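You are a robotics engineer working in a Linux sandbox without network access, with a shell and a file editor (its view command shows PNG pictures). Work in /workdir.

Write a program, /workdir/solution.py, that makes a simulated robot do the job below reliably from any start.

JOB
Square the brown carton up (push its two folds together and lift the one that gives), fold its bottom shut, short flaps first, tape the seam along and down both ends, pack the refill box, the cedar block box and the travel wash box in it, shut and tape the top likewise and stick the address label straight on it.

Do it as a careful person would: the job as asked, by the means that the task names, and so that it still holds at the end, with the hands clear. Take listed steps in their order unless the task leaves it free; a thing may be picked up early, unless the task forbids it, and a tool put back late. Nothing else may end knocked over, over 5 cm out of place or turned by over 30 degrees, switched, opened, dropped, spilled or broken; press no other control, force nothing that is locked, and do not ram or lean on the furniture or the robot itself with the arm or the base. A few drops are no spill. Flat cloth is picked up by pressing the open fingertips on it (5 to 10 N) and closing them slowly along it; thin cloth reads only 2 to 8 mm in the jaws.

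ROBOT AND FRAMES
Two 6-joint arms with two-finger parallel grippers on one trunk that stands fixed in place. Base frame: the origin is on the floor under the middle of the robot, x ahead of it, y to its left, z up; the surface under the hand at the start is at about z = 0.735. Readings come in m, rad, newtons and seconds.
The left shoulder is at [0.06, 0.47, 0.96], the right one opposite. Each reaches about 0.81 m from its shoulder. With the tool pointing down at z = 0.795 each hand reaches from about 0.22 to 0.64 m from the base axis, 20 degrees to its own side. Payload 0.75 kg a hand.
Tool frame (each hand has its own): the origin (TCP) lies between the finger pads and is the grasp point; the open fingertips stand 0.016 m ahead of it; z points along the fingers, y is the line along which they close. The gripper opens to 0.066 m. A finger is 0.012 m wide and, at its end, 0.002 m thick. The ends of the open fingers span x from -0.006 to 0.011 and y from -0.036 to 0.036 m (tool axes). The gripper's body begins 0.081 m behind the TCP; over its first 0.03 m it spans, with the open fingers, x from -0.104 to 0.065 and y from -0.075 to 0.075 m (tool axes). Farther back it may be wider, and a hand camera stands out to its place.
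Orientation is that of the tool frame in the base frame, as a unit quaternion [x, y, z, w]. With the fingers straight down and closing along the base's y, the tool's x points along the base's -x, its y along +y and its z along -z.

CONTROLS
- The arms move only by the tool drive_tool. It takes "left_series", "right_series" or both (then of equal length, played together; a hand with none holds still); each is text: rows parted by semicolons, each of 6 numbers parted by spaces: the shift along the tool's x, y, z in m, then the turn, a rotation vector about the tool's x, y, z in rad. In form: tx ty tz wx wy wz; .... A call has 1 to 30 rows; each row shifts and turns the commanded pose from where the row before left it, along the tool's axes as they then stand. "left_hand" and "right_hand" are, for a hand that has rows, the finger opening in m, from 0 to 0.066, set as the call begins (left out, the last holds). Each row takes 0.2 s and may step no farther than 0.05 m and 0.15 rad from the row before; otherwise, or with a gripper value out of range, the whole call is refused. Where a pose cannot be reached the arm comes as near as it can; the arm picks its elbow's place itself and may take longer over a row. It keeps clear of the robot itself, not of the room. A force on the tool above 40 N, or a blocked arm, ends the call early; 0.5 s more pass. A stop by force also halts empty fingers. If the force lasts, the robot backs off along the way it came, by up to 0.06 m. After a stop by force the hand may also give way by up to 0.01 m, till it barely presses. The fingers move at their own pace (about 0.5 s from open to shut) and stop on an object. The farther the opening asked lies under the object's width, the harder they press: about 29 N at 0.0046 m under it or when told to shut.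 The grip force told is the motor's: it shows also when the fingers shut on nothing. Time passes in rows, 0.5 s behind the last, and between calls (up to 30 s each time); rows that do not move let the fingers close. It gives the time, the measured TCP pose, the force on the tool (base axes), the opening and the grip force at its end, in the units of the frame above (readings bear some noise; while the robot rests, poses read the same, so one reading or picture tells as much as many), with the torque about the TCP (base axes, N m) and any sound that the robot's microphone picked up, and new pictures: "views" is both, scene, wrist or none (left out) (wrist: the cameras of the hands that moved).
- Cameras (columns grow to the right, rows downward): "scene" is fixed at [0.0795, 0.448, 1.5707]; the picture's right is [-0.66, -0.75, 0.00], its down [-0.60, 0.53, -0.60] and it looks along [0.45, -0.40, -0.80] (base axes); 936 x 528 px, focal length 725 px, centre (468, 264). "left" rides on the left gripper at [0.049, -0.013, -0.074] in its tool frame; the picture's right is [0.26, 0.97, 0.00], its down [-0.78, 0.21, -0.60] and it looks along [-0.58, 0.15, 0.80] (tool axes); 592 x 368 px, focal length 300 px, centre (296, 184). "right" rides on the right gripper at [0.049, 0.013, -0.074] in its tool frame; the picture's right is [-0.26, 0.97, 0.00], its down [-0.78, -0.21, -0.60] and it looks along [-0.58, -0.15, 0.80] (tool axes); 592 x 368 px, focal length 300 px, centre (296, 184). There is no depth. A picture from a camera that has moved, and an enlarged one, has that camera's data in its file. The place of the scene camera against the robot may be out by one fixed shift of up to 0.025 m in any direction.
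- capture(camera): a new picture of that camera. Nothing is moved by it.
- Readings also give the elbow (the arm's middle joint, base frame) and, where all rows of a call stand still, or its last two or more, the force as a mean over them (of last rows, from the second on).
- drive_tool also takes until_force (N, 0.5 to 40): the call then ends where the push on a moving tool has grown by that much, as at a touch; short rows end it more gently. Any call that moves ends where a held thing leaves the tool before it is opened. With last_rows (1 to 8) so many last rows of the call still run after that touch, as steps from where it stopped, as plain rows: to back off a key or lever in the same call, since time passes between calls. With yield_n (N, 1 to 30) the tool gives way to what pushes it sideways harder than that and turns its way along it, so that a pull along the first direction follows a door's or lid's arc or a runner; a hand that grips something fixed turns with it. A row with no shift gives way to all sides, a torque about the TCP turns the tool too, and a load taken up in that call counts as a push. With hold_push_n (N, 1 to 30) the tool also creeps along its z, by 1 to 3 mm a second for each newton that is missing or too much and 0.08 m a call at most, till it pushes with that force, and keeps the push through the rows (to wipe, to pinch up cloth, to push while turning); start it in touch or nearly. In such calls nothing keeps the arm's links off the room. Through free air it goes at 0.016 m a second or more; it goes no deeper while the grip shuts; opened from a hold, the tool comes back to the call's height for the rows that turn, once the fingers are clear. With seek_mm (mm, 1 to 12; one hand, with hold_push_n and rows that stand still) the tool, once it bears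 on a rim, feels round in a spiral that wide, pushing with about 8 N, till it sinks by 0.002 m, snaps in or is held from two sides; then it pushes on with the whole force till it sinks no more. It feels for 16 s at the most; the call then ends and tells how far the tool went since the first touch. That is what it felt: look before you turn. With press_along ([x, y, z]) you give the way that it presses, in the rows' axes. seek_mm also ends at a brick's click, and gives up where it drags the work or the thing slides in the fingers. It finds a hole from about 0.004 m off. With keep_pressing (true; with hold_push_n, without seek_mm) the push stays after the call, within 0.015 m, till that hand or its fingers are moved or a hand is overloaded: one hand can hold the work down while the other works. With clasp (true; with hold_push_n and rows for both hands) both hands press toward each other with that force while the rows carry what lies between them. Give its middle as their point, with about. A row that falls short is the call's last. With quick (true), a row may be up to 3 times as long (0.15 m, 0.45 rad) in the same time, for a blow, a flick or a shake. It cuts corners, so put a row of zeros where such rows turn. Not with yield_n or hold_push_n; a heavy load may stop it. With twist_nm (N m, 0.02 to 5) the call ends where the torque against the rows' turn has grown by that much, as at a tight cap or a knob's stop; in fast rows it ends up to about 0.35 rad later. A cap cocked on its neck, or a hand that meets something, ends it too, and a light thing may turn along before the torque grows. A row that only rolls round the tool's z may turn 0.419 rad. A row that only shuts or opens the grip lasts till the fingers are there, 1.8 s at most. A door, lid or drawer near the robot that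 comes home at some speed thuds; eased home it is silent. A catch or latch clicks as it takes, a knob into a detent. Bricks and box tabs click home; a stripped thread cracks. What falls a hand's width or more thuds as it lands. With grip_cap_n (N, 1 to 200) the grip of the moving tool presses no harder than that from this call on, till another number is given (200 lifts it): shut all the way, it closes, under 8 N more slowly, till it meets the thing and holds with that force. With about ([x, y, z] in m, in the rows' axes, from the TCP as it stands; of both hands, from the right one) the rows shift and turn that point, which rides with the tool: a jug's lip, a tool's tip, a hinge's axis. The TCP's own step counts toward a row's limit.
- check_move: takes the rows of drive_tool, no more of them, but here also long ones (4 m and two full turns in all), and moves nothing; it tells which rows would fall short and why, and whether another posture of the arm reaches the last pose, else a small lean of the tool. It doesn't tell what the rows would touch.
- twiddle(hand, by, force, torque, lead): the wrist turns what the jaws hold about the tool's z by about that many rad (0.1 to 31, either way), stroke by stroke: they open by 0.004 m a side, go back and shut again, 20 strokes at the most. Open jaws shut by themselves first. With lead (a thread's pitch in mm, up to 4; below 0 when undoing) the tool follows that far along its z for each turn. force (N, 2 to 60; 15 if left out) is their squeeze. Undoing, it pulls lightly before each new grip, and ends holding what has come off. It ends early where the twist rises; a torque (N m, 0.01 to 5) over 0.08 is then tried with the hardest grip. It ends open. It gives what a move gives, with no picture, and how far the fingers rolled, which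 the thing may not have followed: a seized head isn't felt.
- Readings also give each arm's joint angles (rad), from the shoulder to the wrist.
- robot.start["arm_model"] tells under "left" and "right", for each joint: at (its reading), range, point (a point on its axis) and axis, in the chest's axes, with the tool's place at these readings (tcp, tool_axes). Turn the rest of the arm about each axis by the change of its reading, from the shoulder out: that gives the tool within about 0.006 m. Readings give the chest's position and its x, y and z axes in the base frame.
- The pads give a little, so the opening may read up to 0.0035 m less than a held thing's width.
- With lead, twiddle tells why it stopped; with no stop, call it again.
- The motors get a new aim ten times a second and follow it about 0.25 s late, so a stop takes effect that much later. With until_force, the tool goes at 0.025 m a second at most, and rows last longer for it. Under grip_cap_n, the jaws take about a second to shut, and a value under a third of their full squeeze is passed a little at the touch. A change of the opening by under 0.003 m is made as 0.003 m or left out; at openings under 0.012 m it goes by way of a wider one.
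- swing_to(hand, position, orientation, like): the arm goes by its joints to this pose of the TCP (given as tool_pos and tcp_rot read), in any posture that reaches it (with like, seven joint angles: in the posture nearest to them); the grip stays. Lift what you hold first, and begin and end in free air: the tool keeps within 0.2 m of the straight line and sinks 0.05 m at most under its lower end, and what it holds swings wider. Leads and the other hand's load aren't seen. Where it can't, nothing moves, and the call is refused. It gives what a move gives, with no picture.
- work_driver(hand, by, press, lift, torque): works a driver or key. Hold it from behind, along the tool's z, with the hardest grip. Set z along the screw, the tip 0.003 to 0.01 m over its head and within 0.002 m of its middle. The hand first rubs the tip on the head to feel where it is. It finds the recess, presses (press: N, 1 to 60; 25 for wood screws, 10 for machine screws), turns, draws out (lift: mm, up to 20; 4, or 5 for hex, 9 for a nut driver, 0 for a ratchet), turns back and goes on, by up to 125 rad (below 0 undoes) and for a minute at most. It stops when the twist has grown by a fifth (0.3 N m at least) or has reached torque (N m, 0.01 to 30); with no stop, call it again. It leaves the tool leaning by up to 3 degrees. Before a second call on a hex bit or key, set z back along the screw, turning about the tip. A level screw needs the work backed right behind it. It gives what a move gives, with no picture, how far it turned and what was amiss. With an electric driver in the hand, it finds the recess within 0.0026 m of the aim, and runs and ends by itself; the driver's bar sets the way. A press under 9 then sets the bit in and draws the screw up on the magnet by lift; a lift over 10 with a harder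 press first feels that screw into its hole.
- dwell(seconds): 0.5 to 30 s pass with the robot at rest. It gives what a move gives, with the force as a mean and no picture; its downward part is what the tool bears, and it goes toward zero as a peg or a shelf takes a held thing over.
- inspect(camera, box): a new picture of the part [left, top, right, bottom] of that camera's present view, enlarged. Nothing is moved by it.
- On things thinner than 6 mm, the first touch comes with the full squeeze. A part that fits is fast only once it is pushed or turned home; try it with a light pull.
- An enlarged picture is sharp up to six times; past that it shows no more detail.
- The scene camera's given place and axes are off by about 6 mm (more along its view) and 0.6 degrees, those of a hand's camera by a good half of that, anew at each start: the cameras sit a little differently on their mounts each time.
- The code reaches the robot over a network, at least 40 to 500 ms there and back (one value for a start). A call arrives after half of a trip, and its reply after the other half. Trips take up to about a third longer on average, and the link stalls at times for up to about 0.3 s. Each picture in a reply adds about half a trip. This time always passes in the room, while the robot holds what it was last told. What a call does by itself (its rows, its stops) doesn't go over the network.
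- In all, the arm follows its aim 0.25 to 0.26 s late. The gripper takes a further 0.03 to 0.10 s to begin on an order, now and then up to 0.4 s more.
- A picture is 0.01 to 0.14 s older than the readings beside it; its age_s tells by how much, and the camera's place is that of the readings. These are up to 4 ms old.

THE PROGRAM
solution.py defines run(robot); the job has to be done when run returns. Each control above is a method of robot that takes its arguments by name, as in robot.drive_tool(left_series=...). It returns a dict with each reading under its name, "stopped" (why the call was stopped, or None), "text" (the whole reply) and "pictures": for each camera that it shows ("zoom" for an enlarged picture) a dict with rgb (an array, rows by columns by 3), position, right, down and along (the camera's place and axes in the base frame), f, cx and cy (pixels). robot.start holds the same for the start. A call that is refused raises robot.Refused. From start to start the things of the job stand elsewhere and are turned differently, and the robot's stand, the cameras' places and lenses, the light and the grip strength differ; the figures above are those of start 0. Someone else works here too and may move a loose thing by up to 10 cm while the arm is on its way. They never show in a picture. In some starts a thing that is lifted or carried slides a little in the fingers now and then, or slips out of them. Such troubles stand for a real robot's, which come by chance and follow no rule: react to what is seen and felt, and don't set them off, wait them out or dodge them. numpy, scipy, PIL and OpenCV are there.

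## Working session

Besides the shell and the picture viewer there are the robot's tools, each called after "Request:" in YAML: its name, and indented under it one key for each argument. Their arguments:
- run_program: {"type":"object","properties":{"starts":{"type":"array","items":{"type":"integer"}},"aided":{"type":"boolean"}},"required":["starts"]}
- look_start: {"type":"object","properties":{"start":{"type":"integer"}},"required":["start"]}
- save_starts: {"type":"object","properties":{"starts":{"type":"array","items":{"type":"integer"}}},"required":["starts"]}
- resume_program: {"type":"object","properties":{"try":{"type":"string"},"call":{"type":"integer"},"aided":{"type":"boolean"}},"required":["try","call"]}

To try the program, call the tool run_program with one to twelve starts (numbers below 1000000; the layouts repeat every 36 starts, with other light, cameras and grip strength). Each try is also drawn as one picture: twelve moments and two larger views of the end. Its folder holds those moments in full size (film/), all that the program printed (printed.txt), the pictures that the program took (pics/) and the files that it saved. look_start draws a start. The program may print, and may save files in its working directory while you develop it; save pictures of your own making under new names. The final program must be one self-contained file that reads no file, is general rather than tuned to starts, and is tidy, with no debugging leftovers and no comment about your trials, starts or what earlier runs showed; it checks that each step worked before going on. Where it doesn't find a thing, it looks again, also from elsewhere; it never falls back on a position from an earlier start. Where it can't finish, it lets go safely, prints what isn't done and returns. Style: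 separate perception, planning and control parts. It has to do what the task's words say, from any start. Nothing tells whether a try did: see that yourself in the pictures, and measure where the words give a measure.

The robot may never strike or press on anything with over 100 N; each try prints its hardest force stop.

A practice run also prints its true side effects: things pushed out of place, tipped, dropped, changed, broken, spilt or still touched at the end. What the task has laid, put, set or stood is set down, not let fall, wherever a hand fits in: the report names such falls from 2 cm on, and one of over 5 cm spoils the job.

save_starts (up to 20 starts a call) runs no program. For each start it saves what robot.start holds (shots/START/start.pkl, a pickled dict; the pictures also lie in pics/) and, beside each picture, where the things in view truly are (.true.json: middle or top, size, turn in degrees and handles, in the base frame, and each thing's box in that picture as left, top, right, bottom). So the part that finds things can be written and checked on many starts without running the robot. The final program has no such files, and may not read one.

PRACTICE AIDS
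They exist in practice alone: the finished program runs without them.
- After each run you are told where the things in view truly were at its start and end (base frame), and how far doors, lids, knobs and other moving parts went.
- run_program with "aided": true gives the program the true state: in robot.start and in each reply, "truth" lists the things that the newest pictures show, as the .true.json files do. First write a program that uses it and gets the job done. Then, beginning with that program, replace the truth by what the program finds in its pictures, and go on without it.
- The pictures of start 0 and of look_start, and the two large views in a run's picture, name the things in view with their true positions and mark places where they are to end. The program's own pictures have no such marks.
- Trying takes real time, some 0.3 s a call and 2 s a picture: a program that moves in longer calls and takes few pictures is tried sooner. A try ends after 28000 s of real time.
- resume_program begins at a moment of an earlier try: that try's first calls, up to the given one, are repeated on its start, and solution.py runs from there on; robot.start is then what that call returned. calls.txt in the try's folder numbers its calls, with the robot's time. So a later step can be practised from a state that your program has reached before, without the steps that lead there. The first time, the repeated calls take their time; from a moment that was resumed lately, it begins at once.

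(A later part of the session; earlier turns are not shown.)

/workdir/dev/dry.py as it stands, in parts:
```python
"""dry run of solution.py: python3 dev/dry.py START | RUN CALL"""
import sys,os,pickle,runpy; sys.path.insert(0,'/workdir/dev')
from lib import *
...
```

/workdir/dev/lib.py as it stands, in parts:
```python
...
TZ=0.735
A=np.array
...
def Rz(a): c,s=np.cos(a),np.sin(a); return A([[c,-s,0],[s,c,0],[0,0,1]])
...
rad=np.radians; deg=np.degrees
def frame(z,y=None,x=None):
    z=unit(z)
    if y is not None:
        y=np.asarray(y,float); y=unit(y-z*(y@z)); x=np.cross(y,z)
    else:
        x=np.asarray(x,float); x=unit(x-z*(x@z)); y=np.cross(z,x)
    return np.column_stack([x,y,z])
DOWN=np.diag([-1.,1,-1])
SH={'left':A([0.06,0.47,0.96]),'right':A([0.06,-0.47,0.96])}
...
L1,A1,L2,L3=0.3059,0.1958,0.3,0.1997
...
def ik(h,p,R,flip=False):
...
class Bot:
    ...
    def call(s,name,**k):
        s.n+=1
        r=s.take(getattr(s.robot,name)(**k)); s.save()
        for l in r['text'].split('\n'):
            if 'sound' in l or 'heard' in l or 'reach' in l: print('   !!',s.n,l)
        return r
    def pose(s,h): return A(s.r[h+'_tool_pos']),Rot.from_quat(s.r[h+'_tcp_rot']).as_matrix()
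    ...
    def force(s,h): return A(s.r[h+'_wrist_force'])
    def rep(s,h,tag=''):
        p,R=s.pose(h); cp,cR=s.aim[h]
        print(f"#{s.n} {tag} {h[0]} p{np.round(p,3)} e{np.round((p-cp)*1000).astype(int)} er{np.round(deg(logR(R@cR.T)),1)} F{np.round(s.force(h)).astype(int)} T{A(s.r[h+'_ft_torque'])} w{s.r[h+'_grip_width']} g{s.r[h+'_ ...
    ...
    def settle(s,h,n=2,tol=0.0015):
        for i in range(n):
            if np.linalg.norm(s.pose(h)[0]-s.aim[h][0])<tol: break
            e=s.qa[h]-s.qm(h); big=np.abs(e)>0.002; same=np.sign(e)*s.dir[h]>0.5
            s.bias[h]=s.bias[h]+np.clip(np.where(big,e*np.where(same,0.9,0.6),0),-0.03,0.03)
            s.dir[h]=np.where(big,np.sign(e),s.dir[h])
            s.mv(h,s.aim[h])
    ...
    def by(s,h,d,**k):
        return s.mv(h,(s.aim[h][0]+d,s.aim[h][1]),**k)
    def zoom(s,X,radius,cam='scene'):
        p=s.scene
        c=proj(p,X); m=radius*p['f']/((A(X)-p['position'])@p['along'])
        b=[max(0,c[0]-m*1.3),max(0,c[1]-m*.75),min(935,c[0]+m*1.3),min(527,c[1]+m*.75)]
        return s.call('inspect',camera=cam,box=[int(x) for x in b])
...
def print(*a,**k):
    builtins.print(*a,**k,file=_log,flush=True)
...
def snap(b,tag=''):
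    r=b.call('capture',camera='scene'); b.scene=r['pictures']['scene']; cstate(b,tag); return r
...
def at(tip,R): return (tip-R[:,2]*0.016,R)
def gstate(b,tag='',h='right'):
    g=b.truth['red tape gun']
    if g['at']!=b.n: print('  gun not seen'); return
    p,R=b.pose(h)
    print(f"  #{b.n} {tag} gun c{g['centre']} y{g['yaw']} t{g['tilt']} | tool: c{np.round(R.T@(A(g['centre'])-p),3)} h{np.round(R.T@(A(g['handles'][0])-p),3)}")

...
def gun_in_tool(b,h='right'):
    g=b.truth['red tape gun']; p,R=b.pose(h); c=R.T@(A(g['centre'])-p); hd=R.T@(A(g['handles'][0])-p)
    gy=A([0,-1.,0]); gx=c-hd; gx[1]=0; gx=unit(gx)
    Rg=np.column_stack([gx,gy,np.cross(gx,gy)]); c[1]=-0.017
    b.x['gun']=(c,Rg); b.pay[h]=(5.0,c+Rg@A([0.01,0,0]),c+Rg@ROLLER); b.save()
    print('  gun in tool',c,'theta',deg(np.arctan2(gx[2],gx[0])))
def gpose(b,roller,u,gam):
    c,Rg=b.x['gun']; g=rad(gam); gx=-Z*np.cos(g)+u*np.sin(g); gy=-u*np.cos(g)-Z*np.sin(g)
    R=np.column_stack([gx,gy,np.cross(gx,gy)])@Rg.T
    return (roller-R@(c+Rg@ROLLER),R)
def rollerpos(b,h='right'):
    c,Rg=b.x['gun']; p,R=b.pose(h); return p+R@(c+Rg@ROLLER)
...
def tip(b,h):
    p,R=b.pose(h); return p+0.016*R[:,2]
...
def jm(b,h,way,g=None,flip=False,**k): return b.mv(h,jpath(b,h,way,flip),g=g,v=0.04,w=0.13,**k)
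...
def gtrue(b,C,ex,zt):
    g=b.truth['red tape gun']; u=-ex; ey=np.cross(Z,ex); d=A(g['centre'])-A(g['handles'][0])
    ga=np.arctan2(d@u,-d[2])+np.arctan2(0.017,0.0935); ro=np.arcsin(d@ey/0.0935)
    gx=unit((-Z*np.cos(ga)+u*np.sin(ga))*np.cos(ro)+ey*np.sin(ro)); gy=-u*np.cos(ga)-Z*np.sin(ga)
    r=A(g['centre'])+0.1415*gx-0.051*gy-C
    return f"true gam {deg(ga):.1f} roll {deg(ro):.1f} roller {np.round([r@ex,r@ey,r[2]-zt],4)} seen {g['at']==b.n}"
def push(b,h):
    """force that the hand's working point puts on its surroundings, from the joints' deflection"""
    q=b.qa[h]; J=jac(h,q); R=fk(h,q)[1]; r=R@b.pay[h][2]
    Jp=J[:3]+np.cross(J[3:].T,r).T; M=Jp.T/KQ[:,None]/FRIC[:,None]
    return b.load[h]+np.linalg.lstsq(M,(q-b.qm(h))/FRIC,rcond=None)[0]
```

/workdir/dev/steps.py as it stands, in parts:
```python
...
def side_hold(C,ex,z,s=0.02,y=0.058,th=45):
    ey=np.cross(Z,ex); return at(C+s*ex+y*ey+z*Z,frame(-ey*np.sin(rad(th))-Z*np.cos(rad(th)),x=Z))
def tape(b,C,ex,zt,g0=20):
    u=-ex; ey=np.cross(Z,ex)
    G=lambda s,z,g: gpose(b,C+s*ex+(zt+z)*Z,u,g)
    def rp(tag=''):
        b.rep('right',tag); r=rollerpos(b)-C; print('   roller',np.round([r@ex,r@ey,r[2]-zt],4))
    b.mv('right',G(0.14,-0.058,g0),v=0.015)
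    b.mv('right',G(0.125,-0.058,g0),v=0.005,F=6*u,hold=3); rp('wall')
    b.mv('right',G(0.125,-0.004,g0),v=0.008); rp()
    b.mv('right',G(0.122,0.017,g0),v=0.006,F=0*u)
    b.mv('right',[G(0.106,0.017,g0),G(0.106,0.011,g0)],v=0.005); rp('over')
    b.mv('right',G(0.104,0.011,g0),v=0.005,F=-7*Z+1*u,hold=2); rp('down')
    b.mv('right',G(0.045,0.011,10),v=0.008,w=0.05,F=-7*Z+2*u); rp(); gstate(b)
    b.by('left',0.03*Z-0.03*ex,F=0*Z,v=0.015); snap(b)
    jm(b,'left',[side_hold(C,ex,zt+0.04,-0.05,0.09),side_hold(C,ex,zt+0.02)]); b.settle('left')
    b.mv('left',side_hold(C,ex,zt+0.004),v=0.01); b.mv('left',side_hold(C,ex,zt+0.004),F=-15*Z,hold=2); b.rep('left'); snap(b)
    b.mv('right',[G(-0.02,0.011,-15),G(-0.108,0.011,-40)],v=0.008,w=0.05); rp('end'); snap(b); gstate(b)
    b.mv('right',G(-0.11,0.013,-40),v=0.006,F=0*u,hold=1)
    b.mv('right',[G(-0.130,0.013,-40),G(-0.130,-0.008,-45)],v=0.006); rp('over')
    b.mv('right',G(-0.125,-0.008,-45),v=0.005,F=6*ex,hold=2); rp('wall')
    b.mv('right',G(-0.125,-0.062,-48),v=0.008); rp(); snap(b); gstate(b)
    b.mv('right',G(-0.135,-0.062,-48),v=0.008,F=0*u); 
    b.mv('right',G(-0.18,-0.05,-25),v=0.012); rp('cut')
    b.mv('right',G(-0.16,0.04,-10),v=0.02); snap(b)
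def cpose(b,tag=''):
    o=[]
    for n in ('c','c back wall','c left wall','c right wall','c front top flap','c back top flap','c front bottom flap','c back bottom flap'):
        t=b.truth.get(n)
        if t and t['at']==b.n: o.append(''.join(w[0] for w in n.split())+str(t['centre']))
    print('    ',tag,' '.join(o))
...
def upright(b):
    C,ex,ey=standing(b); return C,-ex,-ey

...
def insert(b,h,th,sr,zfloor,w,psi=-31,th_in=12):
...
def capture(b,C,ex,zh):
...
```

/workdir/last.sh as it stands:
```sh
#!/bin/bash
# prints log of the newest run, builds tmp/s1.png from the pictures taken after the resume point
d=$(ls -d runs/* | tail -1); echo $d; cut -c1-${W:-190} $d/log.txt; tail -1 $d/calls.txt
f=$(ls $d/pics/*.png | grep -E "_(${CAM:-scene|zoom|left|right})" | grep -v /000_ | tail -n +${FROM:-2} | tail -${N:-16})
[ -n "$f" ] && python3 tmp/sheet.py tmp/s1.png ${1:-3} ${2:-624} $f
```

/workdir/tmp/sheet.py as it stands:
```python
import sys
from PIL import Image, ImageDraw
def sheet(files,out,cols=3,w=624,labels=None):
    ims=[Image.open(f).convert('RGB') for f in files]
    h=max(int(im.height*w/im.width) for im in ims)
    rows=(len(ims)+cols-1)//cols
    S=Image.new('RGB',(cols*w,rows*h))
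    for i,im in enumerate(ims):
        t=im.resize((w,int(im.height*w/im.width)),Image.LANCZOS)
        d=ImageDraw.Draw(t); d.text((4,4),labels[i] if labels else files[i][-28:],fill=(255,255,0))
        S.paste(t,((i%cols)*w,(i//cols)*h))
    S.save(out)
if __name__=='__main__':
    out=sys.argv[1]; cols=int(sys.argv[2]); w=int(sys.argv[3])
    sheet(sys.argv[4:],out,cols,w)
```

View /workdir/tmp/s2.png

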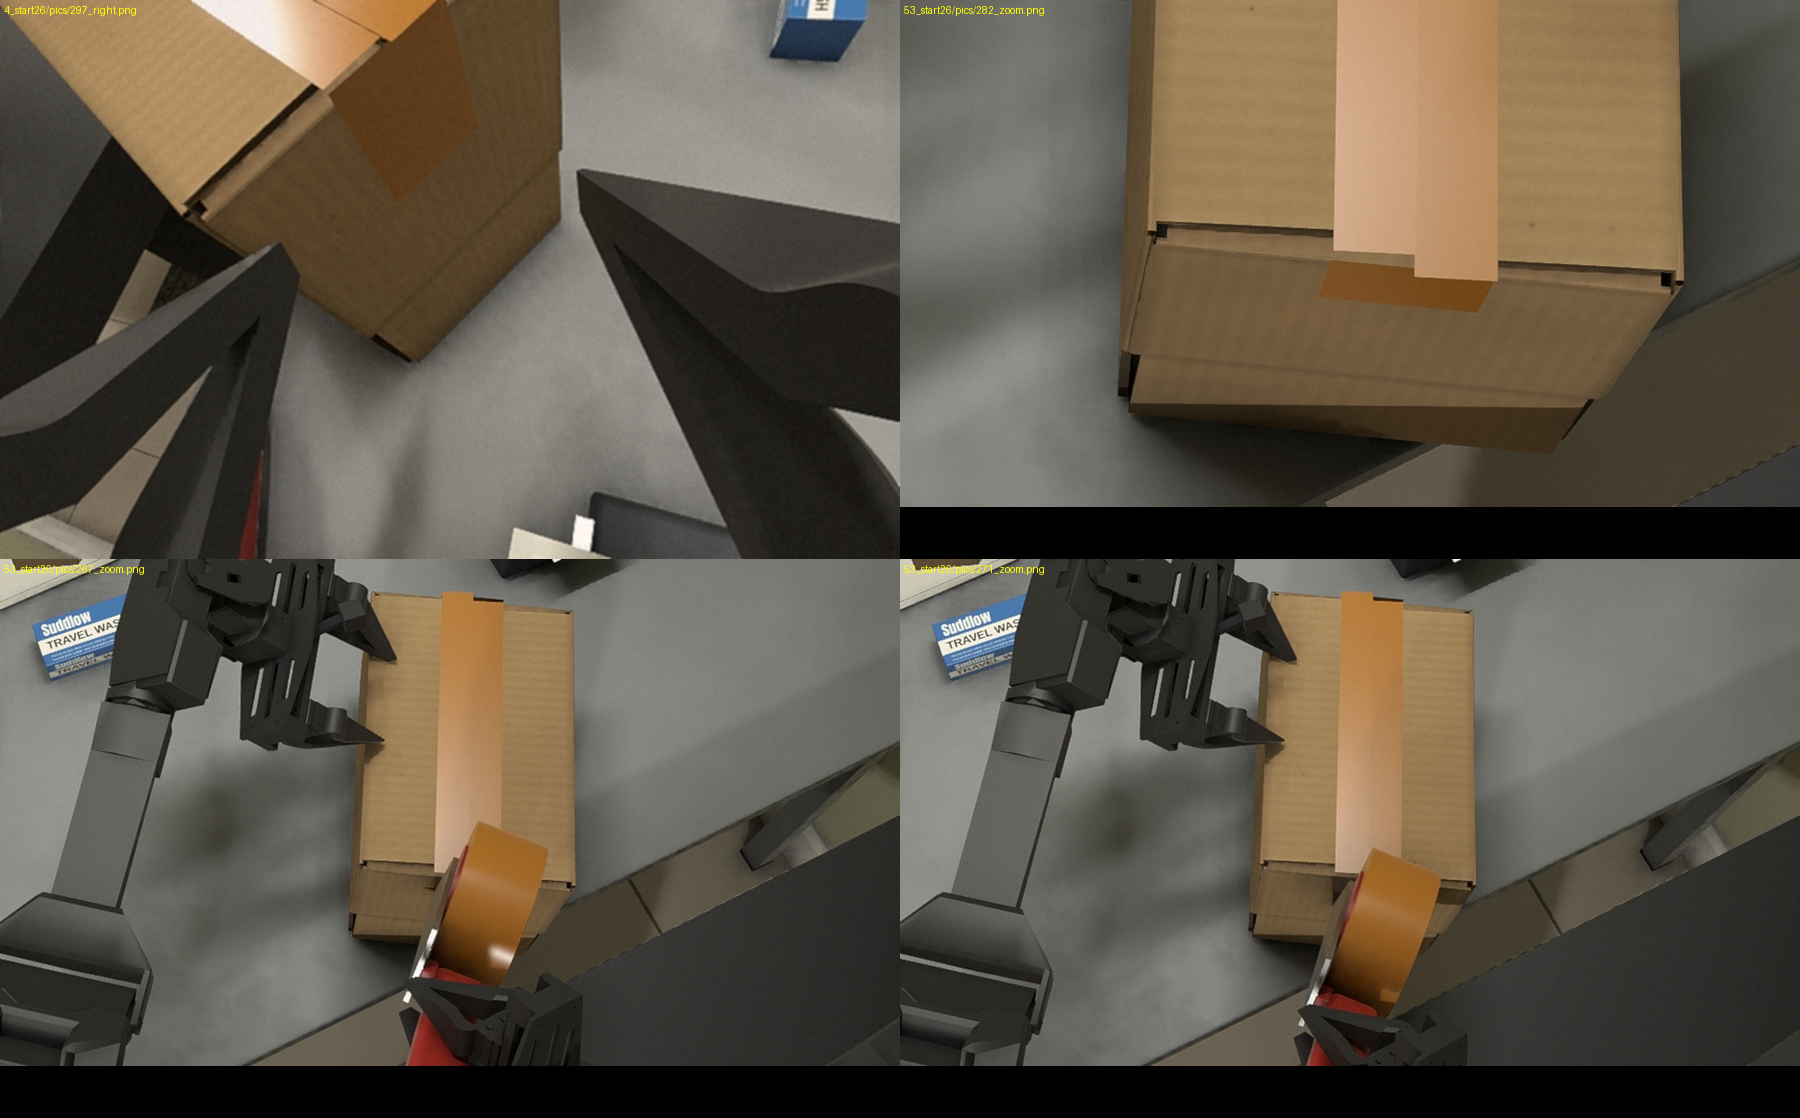

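```bash
cd /workdir && python3 - <<'E'
s=open('dev/steps.py').read()
a=s.index('def tape(b'); e=s.index('def cpose')
s=s[:a]+'''def takegun(b):
    g=b.truth['red tape gun']; c=A(g['centre']); gx=Rz(rad(g['yaw']))@X; gy=np.cross(Z,gx); th=35
    z=-Z*np.cos(rad(th))+gx*np.sin(rad(th)); R=frame(z,x=gx); p=c-0.058*gx-0.017*gy+0.008*z
    jm(b,'right',(p+0.25*Z,R))
    b.mv('right',(p+0.09*Z,R),g=0.055); b.settle('right')
    b.mv('right',(p,R),v=0.02); b.settle('right')
    b.mv('right',(p,R),g=0.0,hold=5); b.x['pick']=(p,R)
    b.pay['right']=(5.0,R.T@(c+0.01*gx-p),np.zeros(3))
    b.mv('right',[(p+0.04*Z,R),(p+0.3*Z-0.05*Y,R)],v=0.02,hold=5,views='scene'); b.rep('right'); gstate(b); gun_in_tool(b)
def putgun(b):
    p,R=b.x['pick']
    jm(b,'right',[(p+0.33*Z-0.04*Y,R)]); b.mv('right',[(p+0.09*Z-0.02*Y,R),(p+0.05*Z,R)],v=0.02); b.settle('right')
    b.pay['right']=(2.0,)+b.pay['right'][1:]
    b.mv('right',(p,R),v=0.008)
    b.pay['right']=(0,np.zeros(3),np.zeros(3))
    b.mv('right',(p,R),g=0.055,hold=3); b.mv('right',[(p+0.06*Z-0.01*Y,R),(p+0.3*Z-0.04*Y,R)]); snap(b); print(b.truth['red tape gun'])
def tape(b,C,ex,zt):
    u=-ex; ey=np.cross(Z,ex); B=A([u,ey,Z])
    G=lambda s,z,g: gpose(b,C+s*ex+(zt+z)*Z,u,g)
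    def est(): r=rollerpos(b)-C; return A([r@ex,r@ey,r[2]-zt])
    def mv(s,z,g,see=False,v=0.008,**k):
        r=b.mv('right',G(s,z,g),v=v,w=0.06,**k); n=r['text'].count('rip,')+('rip' in ''.join(l for l in r['text'].split('\\n') if 'heard' in l))
        if see: b.zoom(C+(zt+0.05)*Z,0.3)
        print(b.n,f'{s:.3f} {z:.3f} {g:.0f} est',np.round(est()*1000).astype(int),'P',np.round(B@push(b,'right')),'F',np.round(-B@b.force('right')),gtrue(b,C,ex,zt) if see else ''); return n
    jm(b,'right',G(0.16,0.08,32)); b.settle('right'); mv(0.15,-0.045,32,True,v=0.02)
    s=0.12; mv(s,-0.045,32,F=4*u)
    while s>0.085:
        s-=0.005
        if mv(s,-0.045,32): break
    s-=0.006; mv(s,-0.045,32,True); s0=est()[0]
    for z in np.r_[-0.025,-0.005,0.005:0.05:0.005]:
        mv(s,z,32)
        if est()[0]<s0-0.01: break
    s=est()[0]+0.005; mv(s,z,25,True,F=0*u); z0=z
    while z>z0-0.06:
        z-=0.005
        if mv(s,z,25): break
    z=z0-0.042; mv(s,z,25,True)
    mv(0.065,z,18,F=2*u); mv(0.045,z,10,True)
    b.by('left',0.03*Z-0.03*ex,F=0*Z,v=0.015)
    jm(b,'left',[side_hold(C,ex,zt+0.04,-0.05,0.09),side_hold(C,ex,zt+0.02)]); b.settle('left')
    b.mv('left',side_hold(C,ex,zt+0.004),v=0.01); b.mv('left',side_hold(C,ex,zt+0.004),F=-15*Z,hold=2); snap(b)
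    for s,dz,g in ((0.02,0,0),(-0.005,0.003,-10),(-0.03,0.005,-20),(-0.055,0.007,-30),(-0.075,0.007,-33)): mv(s,z+dz,g,g==-33)
    z+=0.007; top=est()[2]
    while s>-0.15:
        s-=0.008; mv(s,z,-33)
        if est()[2]<top-0.008: break
    mv(s-0.003,z-0.003,-48,True,F=0*u); z-=0.003
    b.mv('left',[side_hold(C,ex,zt+0.02),side_hold(C,ex,zt+0.015,0.02,0.0)],F=0*Z); b.settle('left')
    b.mv('left',side_hold(C,ex,zt+0.004,0.02,0.0),v=0.01); b.mv('left',b.aim['left'],F=-22*Z,hold=2); snap(b)
    s+=0.02; s1=s+0.05
    while s<s1:
        s+=0.007
        if mv(s,z,-52): break
    mv(s+0.004,z,-52,True)
    for dz in (0.015,0.03,0.045,0.06): mv(s+0.004,z-dz,-55,dz in (0.03,0.06))
    for s,g in ((-0.12,-48),(-0.14,-40),(-0.16,-32),(-0.18,-25)): mv(s,z-0.05,g,v=0.012)
    b.mv('right',[G(-0.18,0.05,-10),G(-0.02,0.2,10)],v=0.02); snap(b)
'''+s[e:]
open('dev/steps.py','w').write(s)
E
cat > solution.py <<'E'
import sys; sys.path.insert(0,'/workdir/dev')
from lib import *
from steps import *
def run(robot):
    b=Bot(robot,('072_start26',451))
    C,ex,ey=upright(b)
    b.mv('left',(b.aim['left'][0]-0.012*ey+0.004*Z,b.aim['left'][1]),F=-8*Z); b.by('left',-0.004*Z,F=-16*Z); b.rep('left')
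    takegun(b)
    tape(b,C,ex,0.1365)
    b.by('left',0.05*Z+0.1*ey,F=0*Z)
    putgun(b)
E
G=1 python3 dev/dry.py 072_start26 451
```

```text
Traceback (most recent call last):
  File "/workdir/dev/dry.py", line 44, in <module>
    runpy.run_path('/workdir/solution.py')['run'](Dry(sys.argv[1:])); sys.stdout.write('dry ok\n')
    ~~~~~~~~~~~~~~~~~~~~~~~~~~~~~~~~~~~~~~~~~~~~~^^^^^^^^^^^^^^^^^^^
  File "/workdir/solution.py", line 9, in run
    tape(b,C,ex,0.1365)
    ~~~~^^^^^^^^^^^^^^^
  File "/workdir/dev/steps.py", line 122, in tape
    jm(b,'right',G(0.16,0.08,32)); b.settle('right'); mv(0.15,-0.045,32,True,v=0.02)
    ~~^^^^^^^^^^^^^^^^^^^^^^^^^^^
  File "/workdir/dev/lib.py", line 249, in jm
    def jm(b,h,way,g=None,flip=False,**k): return b.mv(h,jpath(b,h,way,flip),g=g,v=0.04,w=0.13,**k)
                                                         ~~~~~^^^^^^^^^^^^^^
  File "/workdir/dev/lib.py", line 242, in jpath
    if q is None or (q<QLO).any() or (q>QHI).any(): raise ValueError(f'jm {h} {p} {q}')
                                                    ^^^^^^^^^^^^^^^^^^^^^^^^^^^^^^^^^^^
ValueError: jm right [ 0.597  -0.1625  1.1004] None
```

```bash
cd /workdir && cat > tmp/reach.py <<'E'
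import sys; sys.path.insert(0,'/workdir/dev')
from lib import *
class B: pass
b=B(); t=rad(47.6); gx=A([np.cos(t),0,np.sin(t)]); gy=A([0,-1.,0]); b.x={'gun':(A([0.0436,-0.017,0.0351]),np.column_stack([gx,gy,np.cross(gx,gy)]))}
for C,yaw,zt in (((0.346,-0.01),-33,0.1365),((0.385,0.0),-33,0.1365),((0.385,0.0),-42,0.1365),((0.365,-0.04),-34,0.2095),((0.365,-0.04),-40,0.2095)):
    C=A([*C,TZ]); ex=Rz(rad(yaw))@X; o=[]
    for s,z,g in ((0.15,0.03,20),(0.15,-0.045,32),(0.1,0.03,32),(0.085,0,25),(0.02,0,0),(-0.05,0,-30),(-0.12,0,-33),(-0.12,-0.01,-50),(-0.12,-0.07,-55),(-0.18,-0.05,-25)):
        p,R=gpose(b,C+s*ex+(zt+z)*Z,-ex,g); w=p-R[:,2]*L3; o.append(np.linalg.norm(w-SH['right']))
    print(C,yaw,np.round(o,3))
p,R=gpose(b,A([0,0,0.]),-X,0); print(p,R,p-R[:,2]*L3)
E
python3 tmp/reach.py
```

```text
[ 0.346 -0.01   0.735] -33 [0.566 0.561 0.556 0.528 0.49  0.515 0.552 0.578 0.576 0.549]
[0.385 0.    0.735] -33 [0.602 0.6   0.593 0.565 0.518 0.53  0.561 0.583 0.58  0.557]
[0.385 0.    0.735] -42 [0.557 0.545 0.545 0.523 0.51  0.562 0.605 0.637 0.637 0.604]
[ 0.365 -0.04   0.735] -34 [0.604 0.588 0.591 0.561 0.523 0.532 0.563 0.576 0.563 0.555]
[ 0.365 -0.04   0.735] -40 [0.576 0.554 0.561 0.536 0.517 0.552 0.59  0.61  0.6   0.584]
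[0.034  0.0085 0.1968] [[ 0.     -1.      0.    ]
 [-0.7385  0.      0.6743]
 [-0.6743  0.     -0.7385]] [ 0.034  -0.1261  0.3443]
```

```bash
cd /workdir
sed -i 's/jm(b,.right.,G(0.16,0.08,32)); b.settle(.right.);/jm(b,"right",[G(0.13,0.08,10),G(0.15,0.03,20)]); b.settle("right");/; s/G(-0.18,0.05,-10),G(-0.02,0.2,10)/G(-0.18,0.05,-10),G(-0.02,0.13,0)/' dev/steps.py && G=1 python3 dev/dry.py 072_start26 451
```

```text
dry ok
```

Request:
resume_program:
  try: "072_start26"
  call: 451
  aided: true

```text
start 26: the program ran to its end; ended at 810 s after 93 calls; force stops 0; side effects: none; picture: runs/073_start26/film.png
truly, at the start (base frame, m): brown carton middle [0.435, 0.12, 0.737], turned -90.0 degrees; refill box middle [0.344, 0.383, 0.755], turned -164.0 degrees; brown carton inside top [0.375, 0.12, 0.813], turned -90.0 degrees; cedar block box middle [0.652, 0.31, 0.75], turned 152.0 degrees; travel wash box middle [0.649, 0.154, 0.752], turned -96.0 degrees; address label middle [0.565, -0.275, 0.81], turned -90.0 degrees; brown carton back bottom flap middle [0.331, -0.03, 0.746], turned to 0.0 degrees (shut 90.0, open 0.0); brown carton back wall middle [0.435, -0.03, 0.746], turned to 178.0 degrees (shut 90.0, open 0.0); brown carton front bottom flap middle [0.331, 0.12, 0.737], turned to 0.0 degrees (shut 90.0, open 0.0); brown carton left bottom flap middle [0.335, 0.155, 0.743], turned to 0.0 degrees (shut 90.0, open 0.0); brown carton back top flap middle [0.539, -0.03, 0.746], turned to 0.0 degrees (shut 90.0, open 0.0); brown carton left wall middle [0.435, 0.155, 0.743], turned to 2.0 degrees (shut 90.0, open 0.0); red tape gun middle [0.383, -0.316, 0.764], turned -70.0 degrees; brown carton left top flap middle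 [0.535, 0.155, 0.743], turned to 0.0 degrees (shut 90.0, open 0.0); brown carton front top flap middle [0.539, 0.12, 0.737], turned to 0.0 degrees (shut 90.0, open 0.0); label feeder middle [0.591, -0.275, 0.772], turned -90.0 degrees
truly, at the end (base frame, m): brown carton middle [0.312, -0.069, 0.802], turned 154.0 degrees; address label middle [0.565, -0.275, 0.81], turned -90.0 degrees; brown carton back top flap middle [0.358, 0.038, 0.868], turned to 90.4 degrees (shut 90.0, open 0.0); brown carton left top flap middle [0.409, -0.033, 0.864], turned to 90.8 degrees (shut 90.0, open 0.0); brown carton back wall middle [0.375, 0.072, 0.802], turned to 92.6 degrees (shut 90.0, open 0.0); brown carton front top flap middle [0.329, -0.035, 0.868], turned to 89.5 degrees (shut 90.0, open 0.0); brown carton right top flap middle [0.278, 0.036, 0.863], turned to 91.3 degrees (shut 90.0, open 0.0); brown carton left wall middle [0.444, -0.048, 0.802], turned to 87.4 degrees (shut 90.0, open 0.0); brown carton right wall middle [0.243, 0.051, 0.802], turned to 87.4 degrees (shut 90.0, open 0.0); red tape gun middle [0.371, -0.346, 0.764], turned -71.0 degrees; label feeder middle [0.591, -0.275, 0.772], turned -90.0 degrees; carton leaflet middle [0.814, 0.045, 0.868], turned -90.0 degrees
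truly, parts that move: brown carton back bottom flap turns from 90 (shut) to 0 (open) degrees: 0 at the start, 0 to 90 on the way, 90 at the end; brown carton back wall turns from 90 (shut) to 0 (open) degrees: 178 at the start, 92.6 to 178 on the way, 92.6 at the end; brown carton front bottom flap turns from 90 (shut) to 0 (open) degrees: 0 at the start, 0 to 0 on the way, 0 at the end; brown carton left bottom flap turns from 90 (shut) to 0 (open) degrees: 0 at the start, 0 to 89.7 on the way, 89.7 at the end; brown carton back top flap turns from 90 (shut) to 0 (open) degrees: 0 at the start, 0 to 90.4 on the way, 90.4 at the end; brown carton left wall turns from 90 (shut) to 0 (open) degrees: 2 at the start, 2 to 87.4 on the way, 87.4 at the end; brown carton left top flap turns from 90 (shut) to 0 (open) degrees: 0 at the start, 0 to 90.9 on the way, 90.8 at the end; brown carton front top flap turns from 90 (shut) to 0 (open) degrees: 0 at the start, 0 to 89.7 on the way, 89.5 at the end
```

```bash
cd /workdir && W=150 FROM=1 N=16 ./last.sh 4 460
```

```text
runs/073_start26
#453  l p[0.328 0.011 0.888] e[16 11 -1] er[-2.1 -0.7  6. ] F[ 2  0 14] T[ 0.22 -0.18  0.11] w0.0658 g0 
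#460  r p[ 0.341 -0.348  1.053] e[-1 -1 -4] er[ 0.7  0.  -0.2] F[ 0  1 -7] T[ 0.42  0.2  -0.04] w0.0217 g25 
  #460  gun c[0.379, -0.396, 1.052] y-67.0 t13 | tool: c[ 0.047 -0.018  0.034] h[-0.016  0.003 -0.034]
  gun in tool [ 0.0474 -0.017   0.0338] theta 46.85344474020216
465 0.150 -0.045 32 est [148   3 -42] P [-1. -0.  1.] F [-7.  9.  5.] true gam 29.5 roll 1.4 roller [ 0.1499  0.002  -0.0525] seen True
466 0.120 -0.045 32 est [112   2 -45] P [ 1.  4. -1.] F [ 8. -9.  4.] 
467 0.115 -0.045 32 est [109   2 -44] P [ 2.  3. -1.] F [ 9. -8.  5.] 
468 0.110 -0.045 32 est [108   1 -44] P [ 3.  4. -2.] F [10. -8.  5.] 
   !! 469 heard: rip
469 0.105 -0.045 32 est [108   1 -44] P [ 4.  3. -1.] F [10. -7.  5.] 
471 0.099 -0.045 32 est [105  -1 -44] P [ 5.  3. -1.] F [11. -9.  5.] true gam 22.9 roll 1.3 roller [ 0.1258 -0.0014 -0.069 ] seen True
472 0.099 -0.025 32 est [103  -1 -27] P [5. 0. 0.] F [5. 1. 8.] 
   !! 473 heard: rip
473 0.099 -0.005 32 est [104   0  -8] P [ 5.  0. -0.] F [ 5. -0.  9.] 
474 0.099 0.005 32 est [103   0   2] P [ 5. -0.  0.] F [ 7. -0.  8.] 
   !! 475 heard: rip
475 0.099 0.010 32 est [104   0   7] P [ 5.  0. -0.] F [5. 0. 9.] 
476 0.099 0.015 32 est [104  -1  11] P [ 5. -0.  1.] F [ 5. -0.  7.] 
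477 0.099 0.020 32 est [104  -1  16] P [ 5. -0.  1.] F [ 6. -2.  9.] 
   !! 478 heard: rip
478 0.099 0.025 32 est [100  -1  27] P [ 4.  1. -1.] F [5. 0. 5.] 
479 0.099 0.030 32 est [73  1 34] P [-1.  0.  2.] F [-2.  2.  6.] 
481 0.078 0.030 25 est [76  0 32] P [ 0.  1. -2.] F [ 5. -8.  2.] true gam 18.2 roll -0.1 roller [ 0.0941 -0.0041  0.013 ] seen True
482 0.078 0.025 25 est [77  1 29] P [ 0.  1. -2.] F [ 5. -8.  3.] 
483 0.078 0.020 25 est [76  2 25] P [ 0.  1. -2.] F [ 4. -5.  2.] 
484 0.078 0.015 25 est [76  2 24] P [-0.  4. -4.] F [ 2. -3. -0.] 
485 0.078 0.010 25 est [77  4 19] P [ 0.  2. -3.] F [ 1. -1.  0.] 
486 0.078 0.005 25 est [76  5 18] P [-0.  3. -5.] F [ 1. -1. -2.] 
   !! 487 heard: rip
487 0.078 -0.000 25 est [74  6 13] P [-0.  1. -5.] F [ 1. -2. -2.] 
489 0.078 -0.012 25 est [71  9  7] P [-0. -1. -6.] F [ 2. -3. -5.] true gam 29.9 roll -4.7 roller [ 0.0587 -0.0184  0.0106] seen True
   !! 490 heard: rip
490 0.065 -0.012 18 est [50  8  6] P [ 0.  1. -6.] F [ 3. -8. -1.] 
   !! 491 heard: rip
492 0.045 -0.012 10 est [32  9  6] P [ 0. -1. -5.] F [ 3. -6. -3.] true gam 15.5 roll -4.2 roller [ 0.0133 -0.0168  0.0102] seen True
  #500  C[0.301, -0.086, 0.802] y148.0 t90 bbf=90.0 btf=90.3 bw=92.6 ftf=89.6 lbf=89.7 ltf=90.9 lw=87.4 rtf=91.3 rw=87.4
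   !! 501 heard: rip
501 0.020 -0.012 0 est [ 9 10  7] P [ 1.  2. -8.] F [ 1. -4. -4.] 
   !! 502 heard: rip
502 -0.005 -0.009 -10 est [-13  12  11] P [  1.  -0. -11.] F [ 3.  4. -2.] 
   !! 503 heard: rip
503 -0.030 -0.007 -20 est [-37  13  14] P [  0.  -1. -16.] F [ 2.  4. -3.] 
504 -0.055 -0.005 -30 est [-59   8  11] P [ -1.   0. -14.] F [3. 5. 1.] 
   !! 505 heard: rip
506 -0.075 -0.005 -33 est [-79   6  11] P [ -1.   2. -14.] F [5. 5. 0.] true gam -37.4 roll -3.4 roller [-0.0823 -0.0185  0.0103] seen True
   !! 507 heard: rip
507 -0.083 -0.005 -33 est [-88   7  10] P [ -1.   2. -14.] F [5. 6. 1.] 
508 -0.091 -0.005 -33 est [-95   7  11] P [ -0.   3. -14.] F [4. 7. 2.] 
509 -0.099 -0.005 -33 est [-104    6   10] P [ -1.   2. -14.] F [6. 6. 1.] 
510 -0.107 -0.005 -33 est [-120    3    5] P [ -2.   1. -10.] F [2. 3. 4.] 
511 -0.115 -0.005 -33 est [-129    1   -2] P [-2.  0. -9.] F [5. 7. 6.] 
513 -0.118 -0.008 -48 est [-120    1   -4] P [-2. -1. -4.] F [8. 8. 6.] true gam -45.4 roll 1.0 roller [-0.1395 -0.0052 -0.0192] seen True
  #519  C[0.301, -0.086, 0.802] y148.0 t90 bbf=90.0 btf=90.3 bw=92.6 ftf=89.6 lbf=89.7 ltf=90.8 lw=87.4 rtf=91.3 rw=87.4
520 -0.088 -0.008 -52 est [-101    0   -9] P [-4. -2. -3.] F [-12.  -8.   3.] 
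   !! 521 heard: rip
521 -0.081 -0.008 -52 est [-101    0   -9] P [-5. -1. -4.] F [-12.  -9.   4.] 
523 -0.077 -0.008 -52 est [-100    0  -10] P [-6. -1. -4.] F [-12.  -8.   4.] true gam -44.4 roll 1.0 roller [-0.1294 -0.0114 -0.0353] seen True
   !! 524 heard: rip
524 -0.077 -0.023 -55 est [-99   0 -21] P [-5. -1. -4.] F [2. 6. 3.] 
526 -0.077 -0.038 -55 est [-98   0 -34] P [-5. -0. -5.] F [-5. -1.  2.] true gam -47.0 roll -4.2 roller [-0.1294 -0.0315 -0.062 ] seen True
527 -0.077 -0.053 -55 est [-97   1 -49] P [-5.  1. -5.] F [-4. -0.  1.] 
529 -0.077 -0.068 -55 est [-97   3 -61] P [-5. -0. -6.] F [-5. -0.  1.] true gam -47.6 roll -7.8 roller [-0.1302 -0.0436 -0.0887] seen True
530 -0.120 -0.058 -48 est [-120    1  -54] P [-2. -1. -5.] F [3. 2. 7.] 
531 -0.140 -0.058 -40 est [-137    4  -56] P [-1. -2. -7.] F [-7. -8.  4.] 
532 -0.160 -0.058 -32 est [-148    7  -55] P [ 0. -3. -9.] F [ -5. -10.   4.] 
533 -0.180 -0.058 -25 est [-151   11  -54] P [  2.  -4. -11.] F [ -2. -13.   4.] 
   !! 534 heard: snap
  #535  C[0.301, -0.086, 0.802] y148.0 t90 bbf=90.0 btf=90.4 bw=92.6 ftf=89.6 lbf=89.7 ltf=90.8 lw=87.4 rtf=91.3 rw=87.4
  #544  C[0.312, -0.069, 0.802] y154.0 t90 bbf=90.0 btf=90.4 bw=92.6 ftf=89.5 lbf=89.7 ltf=90.8 lw=87.4 rtf=91.3 rw=87.4
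{'name': 'red tape gun', 'centre': [0.371, -0.346, 0.764], 'size': [0.307, 0.125, 0.058], 'yaw': -71.0, 'tilt': 0, 'foot_top_z': [0.735, 0.793], 'hand
544 809.8 s capture
```

View /workdir/tmp/s1.png

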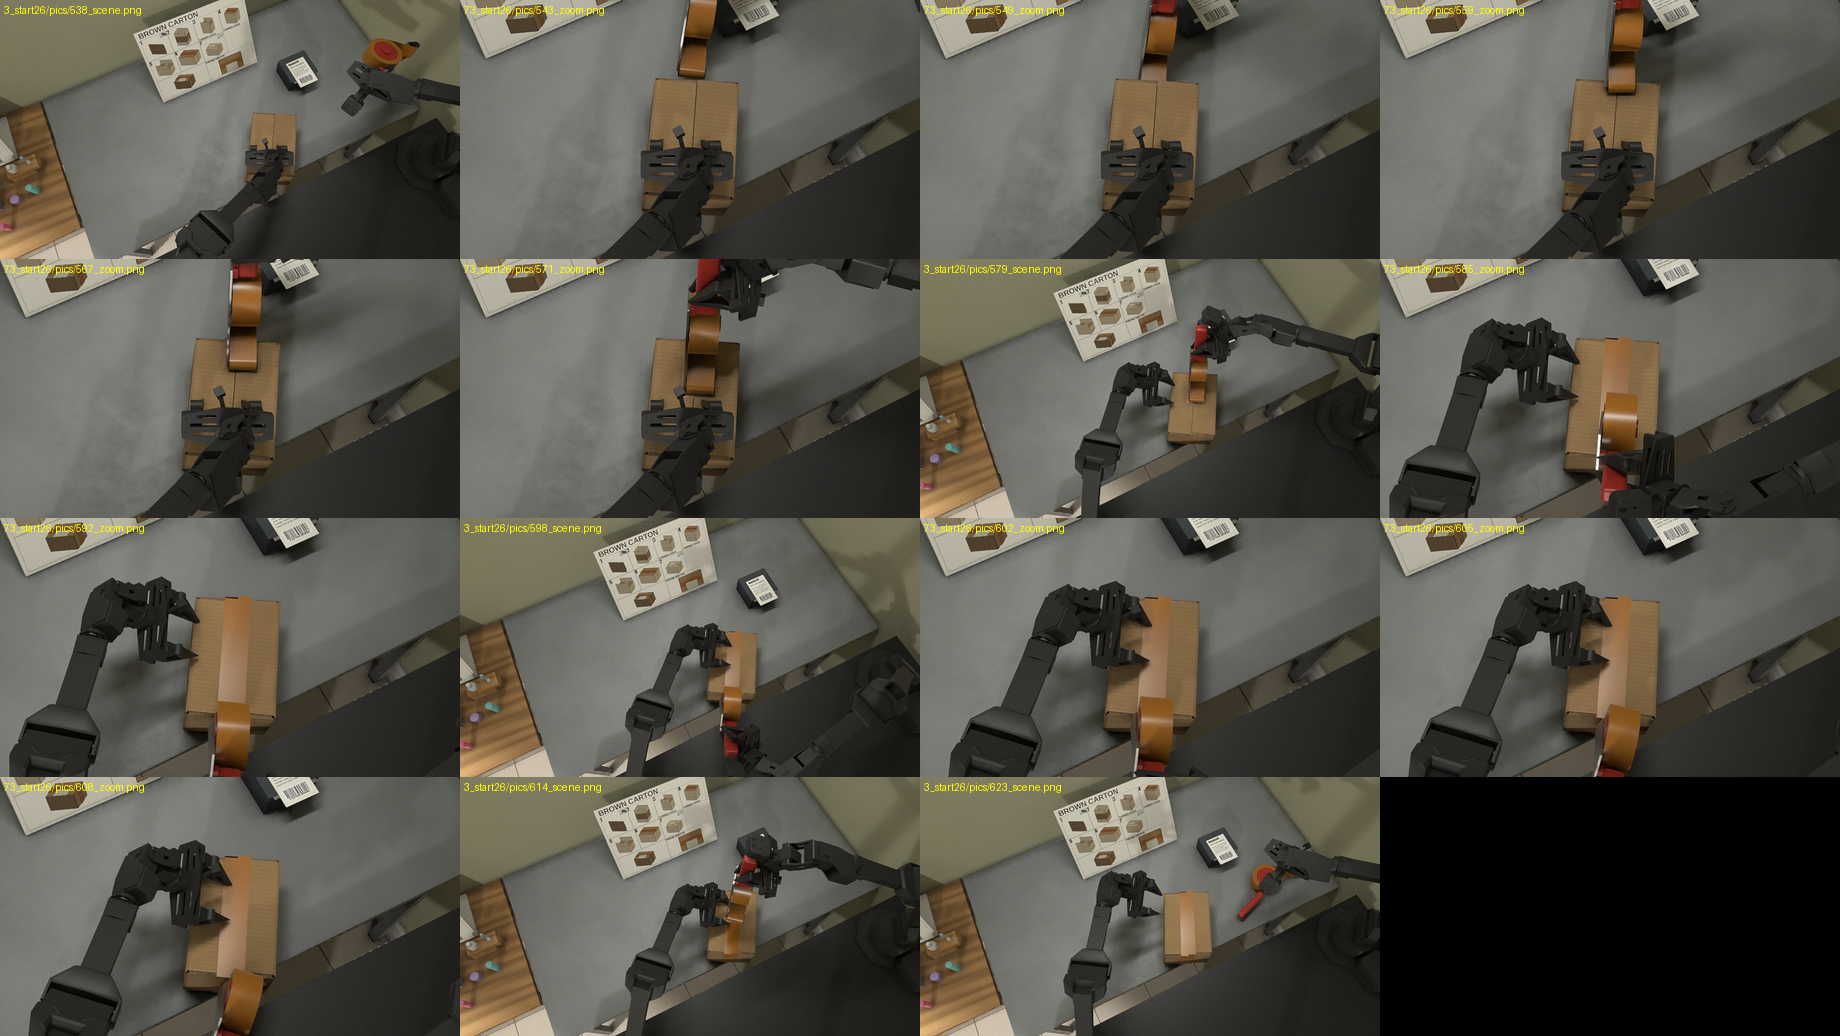

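```bash
cd /workdir
cat > solution.py <<'E'
import sys; sys.path.insert(0,'/workdir/dev')
from lib import *
from steps import *
def run(robot):
    b=Bot(robot,('073_start26',544)); h='right'
    t=b.truth['address label']; c=A(t['centre']); f=np.cross(Z,Rz(rad(t['yaw']))@X); s=np.cross(Z,f)
    def P(d,z,pitch=35): return at(c+(d-0.057)*f+z*Z,frame(f*np.cos(rad(pitch))-Z*np.sin(rad(pitch)),x=-s))
    def see(tag):
        b.zoom(tip(b,h)+0.03*f,0.11); b.call('capture',camera=h); b.rep(h,tag); t=b.truth['address label']; print('   ',t['at'],t['centre'],t['yaw'],t['tilt'],t['size'],t['foot_top_z'])
    jm(b,'left',(A([0.3,0.3,1.1]),DOWN))
    print(ik(h,*P(0,0)),ik(h,*P(0,0),True))
    jm(b,h,[P(-0.04,0.16)],g=0.03); b.mv(h,P(-0.02,0.0)); b.settle(h); see('pre')
    b.mv(h,P(0.014,0.0),v=0.008); b.settle(h); see('in')
    b.mv(h,P(0.014,0.0),g=0,hold=4); see('shut')
    b.mv(h,P(0.012,0.02),v=0.005); see('up')
    b.mv(h,P(0.02,0.06),v=0.006); see('up2')
    b.mv(h,P(0.02,0.15),v=0.008); see('up3')
E
python3 dev/dry.py 073_start26 544
```

```text
dry ok
```

Request:
resume_program:
  try: "073_start26"
  call: 544
  aided: true

```text
start 26: the program ran to its end; ended at 838 s after 24 calls; force stops 0; side effects: none; picture: runs/074_start26/film.png
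truly, at the start (base frame, m): brown carton middle [0.435, 0.12, 0.737], turned -90.0 degrees; refill box middle [0.344, 0.383, 0.755], turned -164.0 degrees; brown carton inside top [0.375, 0.12, 0.813], turned -90.0 degrees; cedar block box middle [0.652, 0.31, 0.75], turned 152.0 degrees; travel wash box middle [0.649, 0.154, 0.752], turned -96.0 degrees; address label middle [0.565, -0.275, 0.81], turned -90.0 degrees; brown carton back bottom flap middle [0.331, -0.03, 0.746], turned to 0.0 degrees (shut 90.0, open 0.0); brown carton back wall middle [0.435, -0.03, 0.746], turned to 178.0 degrees (shut 90.0, open 0.0); brown carton front bottom flap middle [0.331, 0.12, 0.737], turned to 0.0 degrees (shut 90.0, open 0.0); brown carton left bottom flap middle [0.335, 0.155, 0.743], turned to 0.0 degrees (shut 90.0, open 0.0); brown carton back top flap middle [0.539, -0.03, 0.746], turned to 0.0 degrees (shut 90.0, open 0.0); brown carton left wall middle [0.435, 0.155, 0.743], turned to 2.0 degrees (shut 90.0, open 0.0); red tape gun middle [0.383, -0.316, 0.764], turned -70.0 degrees; brown carton left top flap middle [0.535, 0.155, 0.743], turned to 0.0 degrees (shut 90.0, open 0.0); brown carton front top flap middle [0.539, 0.12, 0.737], turned to 0.0 degrees (shut 90.0, open 0.0); label feeder middle [0.591, -0.275, 0.772], turned -90.0 degrees
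truly, at the end (base frame, m): brown carton middle [0.312, -0.069, 0.802], turned 154.0 degrees; address label middle [0.565, -0.275, 0.81], turned -90.0 degrees; label feeder middle [0.591, -0.275, 0.772], turned -90.0 degrees; red tape gun middle [0.371, -0.346, 0.764], turned -71.0 degrees; brown carton left top flap middle [0.409, -0.033, 0.864], turned to 90.8 degrees (shut 90.0, open 0.0); brown carton left wall middle [0.444, -0.048, 0.802], turned to 87.4 degrees (shut 90.0, open 0.0); brown carton front top flap middle [0.329, -0.035, 0.868], turned to 89.5 degrees (shut 90.0, open 0.0); brown carton back top flap middle [0.358, 0.038, 0.868], turned to 90.4 degrees (shut 90.0, open 0.0); brown carton right top flap middle [0.278, 0.036, 0.863], turned to 91.3 degrees (shut 90.0, open 0.0); brown carton back wall middle [0.375, 0.072, 0.802], turned to 92.6 degrees (shut 90.0, open 0.0); brown carton right wall middle [0.243, 0.051, 0.802], turned to 87.4 degrees (shut 90.0, open 0.0)
truly, parts that move: brown carton back bottom flap turns from 90 (shut) to 0 (open) degrees: 0 at the start, 0 to 0 on the way, 0 at the end; brown carton back wall turns from 90 (shut) to 0 (open) degrees: 178 at the start, 92.6 to 178 on the way, 92.6 at the end; brown carton front bottom flap turns from 90 (shut) to 0 (open) degrees: 0 at the start, 0 to 90 on the way, 90 at the end; brown carton left bottom flap turns from 90 (shut) to 0 (open) degrees: 0 at the start, 0 to 0 on the way, 0 at the end; brown carton back top flap turns from 90 (shut) to 0 (open) degrees: 0 at the start, 0 to 90.4 on the way, 90.4 at the end; brown carton left wall turns from 90 (shut) to 0 (open) degrees: 2 at the start, 2 to 87.4 on the way, 87.4 at the end; brown carton left top flap turns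 from 90 (shut) to 0 (open) degrees: 0 at the start, 0 to 90.9 on the way, 90.8 at the end; brown carton front top flap turns from 90 (shut) to 0 (open) degrees: 0 at the start, 0 to 89.7 on the way, 89.5 at the end
```

```bash
cd /workdir && W=150 FROM=1 N=12 ./last.sh 4 460
```

```text
runs/074_start26
[ 0.6232  0.4834  2.1653 -2.1528  0.6093  1.0672] [ 0.6232  0.4834  2.1653  0.9888 -0.6093 -2.0744]
#551 pre r p[ 0.476 -0.275  0.82 ] e[1 0 1] er[ 0.3 -0.3  0.1] F[ 4  1 -2] T[0.02 0.07 0.07] w0.0296 g0 
    551 [0.565, -0.275, 0.81] -90.0 0 [0.076, 0.114, 0.0] [0.809, 0.811]
#556 in r p[ 0.51  -0.275  0.82 ] e[1 0 1] er[ 0.2 -0.2 -0.2] F[ 3  2 -4] T[0.03 0.06 0.07] w0.0296 g0 
    556 [0.565, -0.275, 0.81] -90.0 0 [0.076, 0.114, 0.0] [0.809, 0.811]
#559 shut r p[ 0.511 -0.276  0.826] e[ 2 -1  7] er[ 0.1 -0.7 -0.3] F[0 1 0] T[ 0.02 -0.14 -0.01] w0.0013 g25 
    559 [0.565, -0.275, 0.81] -90.0 0 [0.076, 0.114, 0.0] [0.809, 0.811]
STOP stopped in row 5 (right hand): the held thing left the tool; the commanded pose is now the measured one
#562 up r p[ 0.509 -0.276  0.837] e[0 0 0] er[-0.1 -0.5 -0. ] F[1 1 0] T[0.02 0.08 0.04] w0.0 g20 
    562 [0.565, -0.275, 0.81] -90.0 0 [0.076, 0.114, 0.0] [0.81, 0.811]
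#565 up2 r p[ 0.515 -0.276  0.877] e[ 0 -1 -2] er[-0.6  0.1 -0.2] F[-1 -1 -4] T[-0.03 -0.09 -0.04] w0.0 g19 
    565 [0.565, -0.275, 0.81] -90.0 0 [0.076, 0.114, 0.0] [0.81, 0.811]
#568 up3 r p[ 0.513 -0.277  0.966] e[-2 -2 -3] er[-0.6  0.5 -0. ] F[ 0  0 -4] T[0.02 0.   0.03] w0.0 g20 
    568 [0.565, -0.275, 0.81] -90.0 0 [0.076, 0.114, 0.0] [0.81, 0.811]
568 838.3 s capture
```

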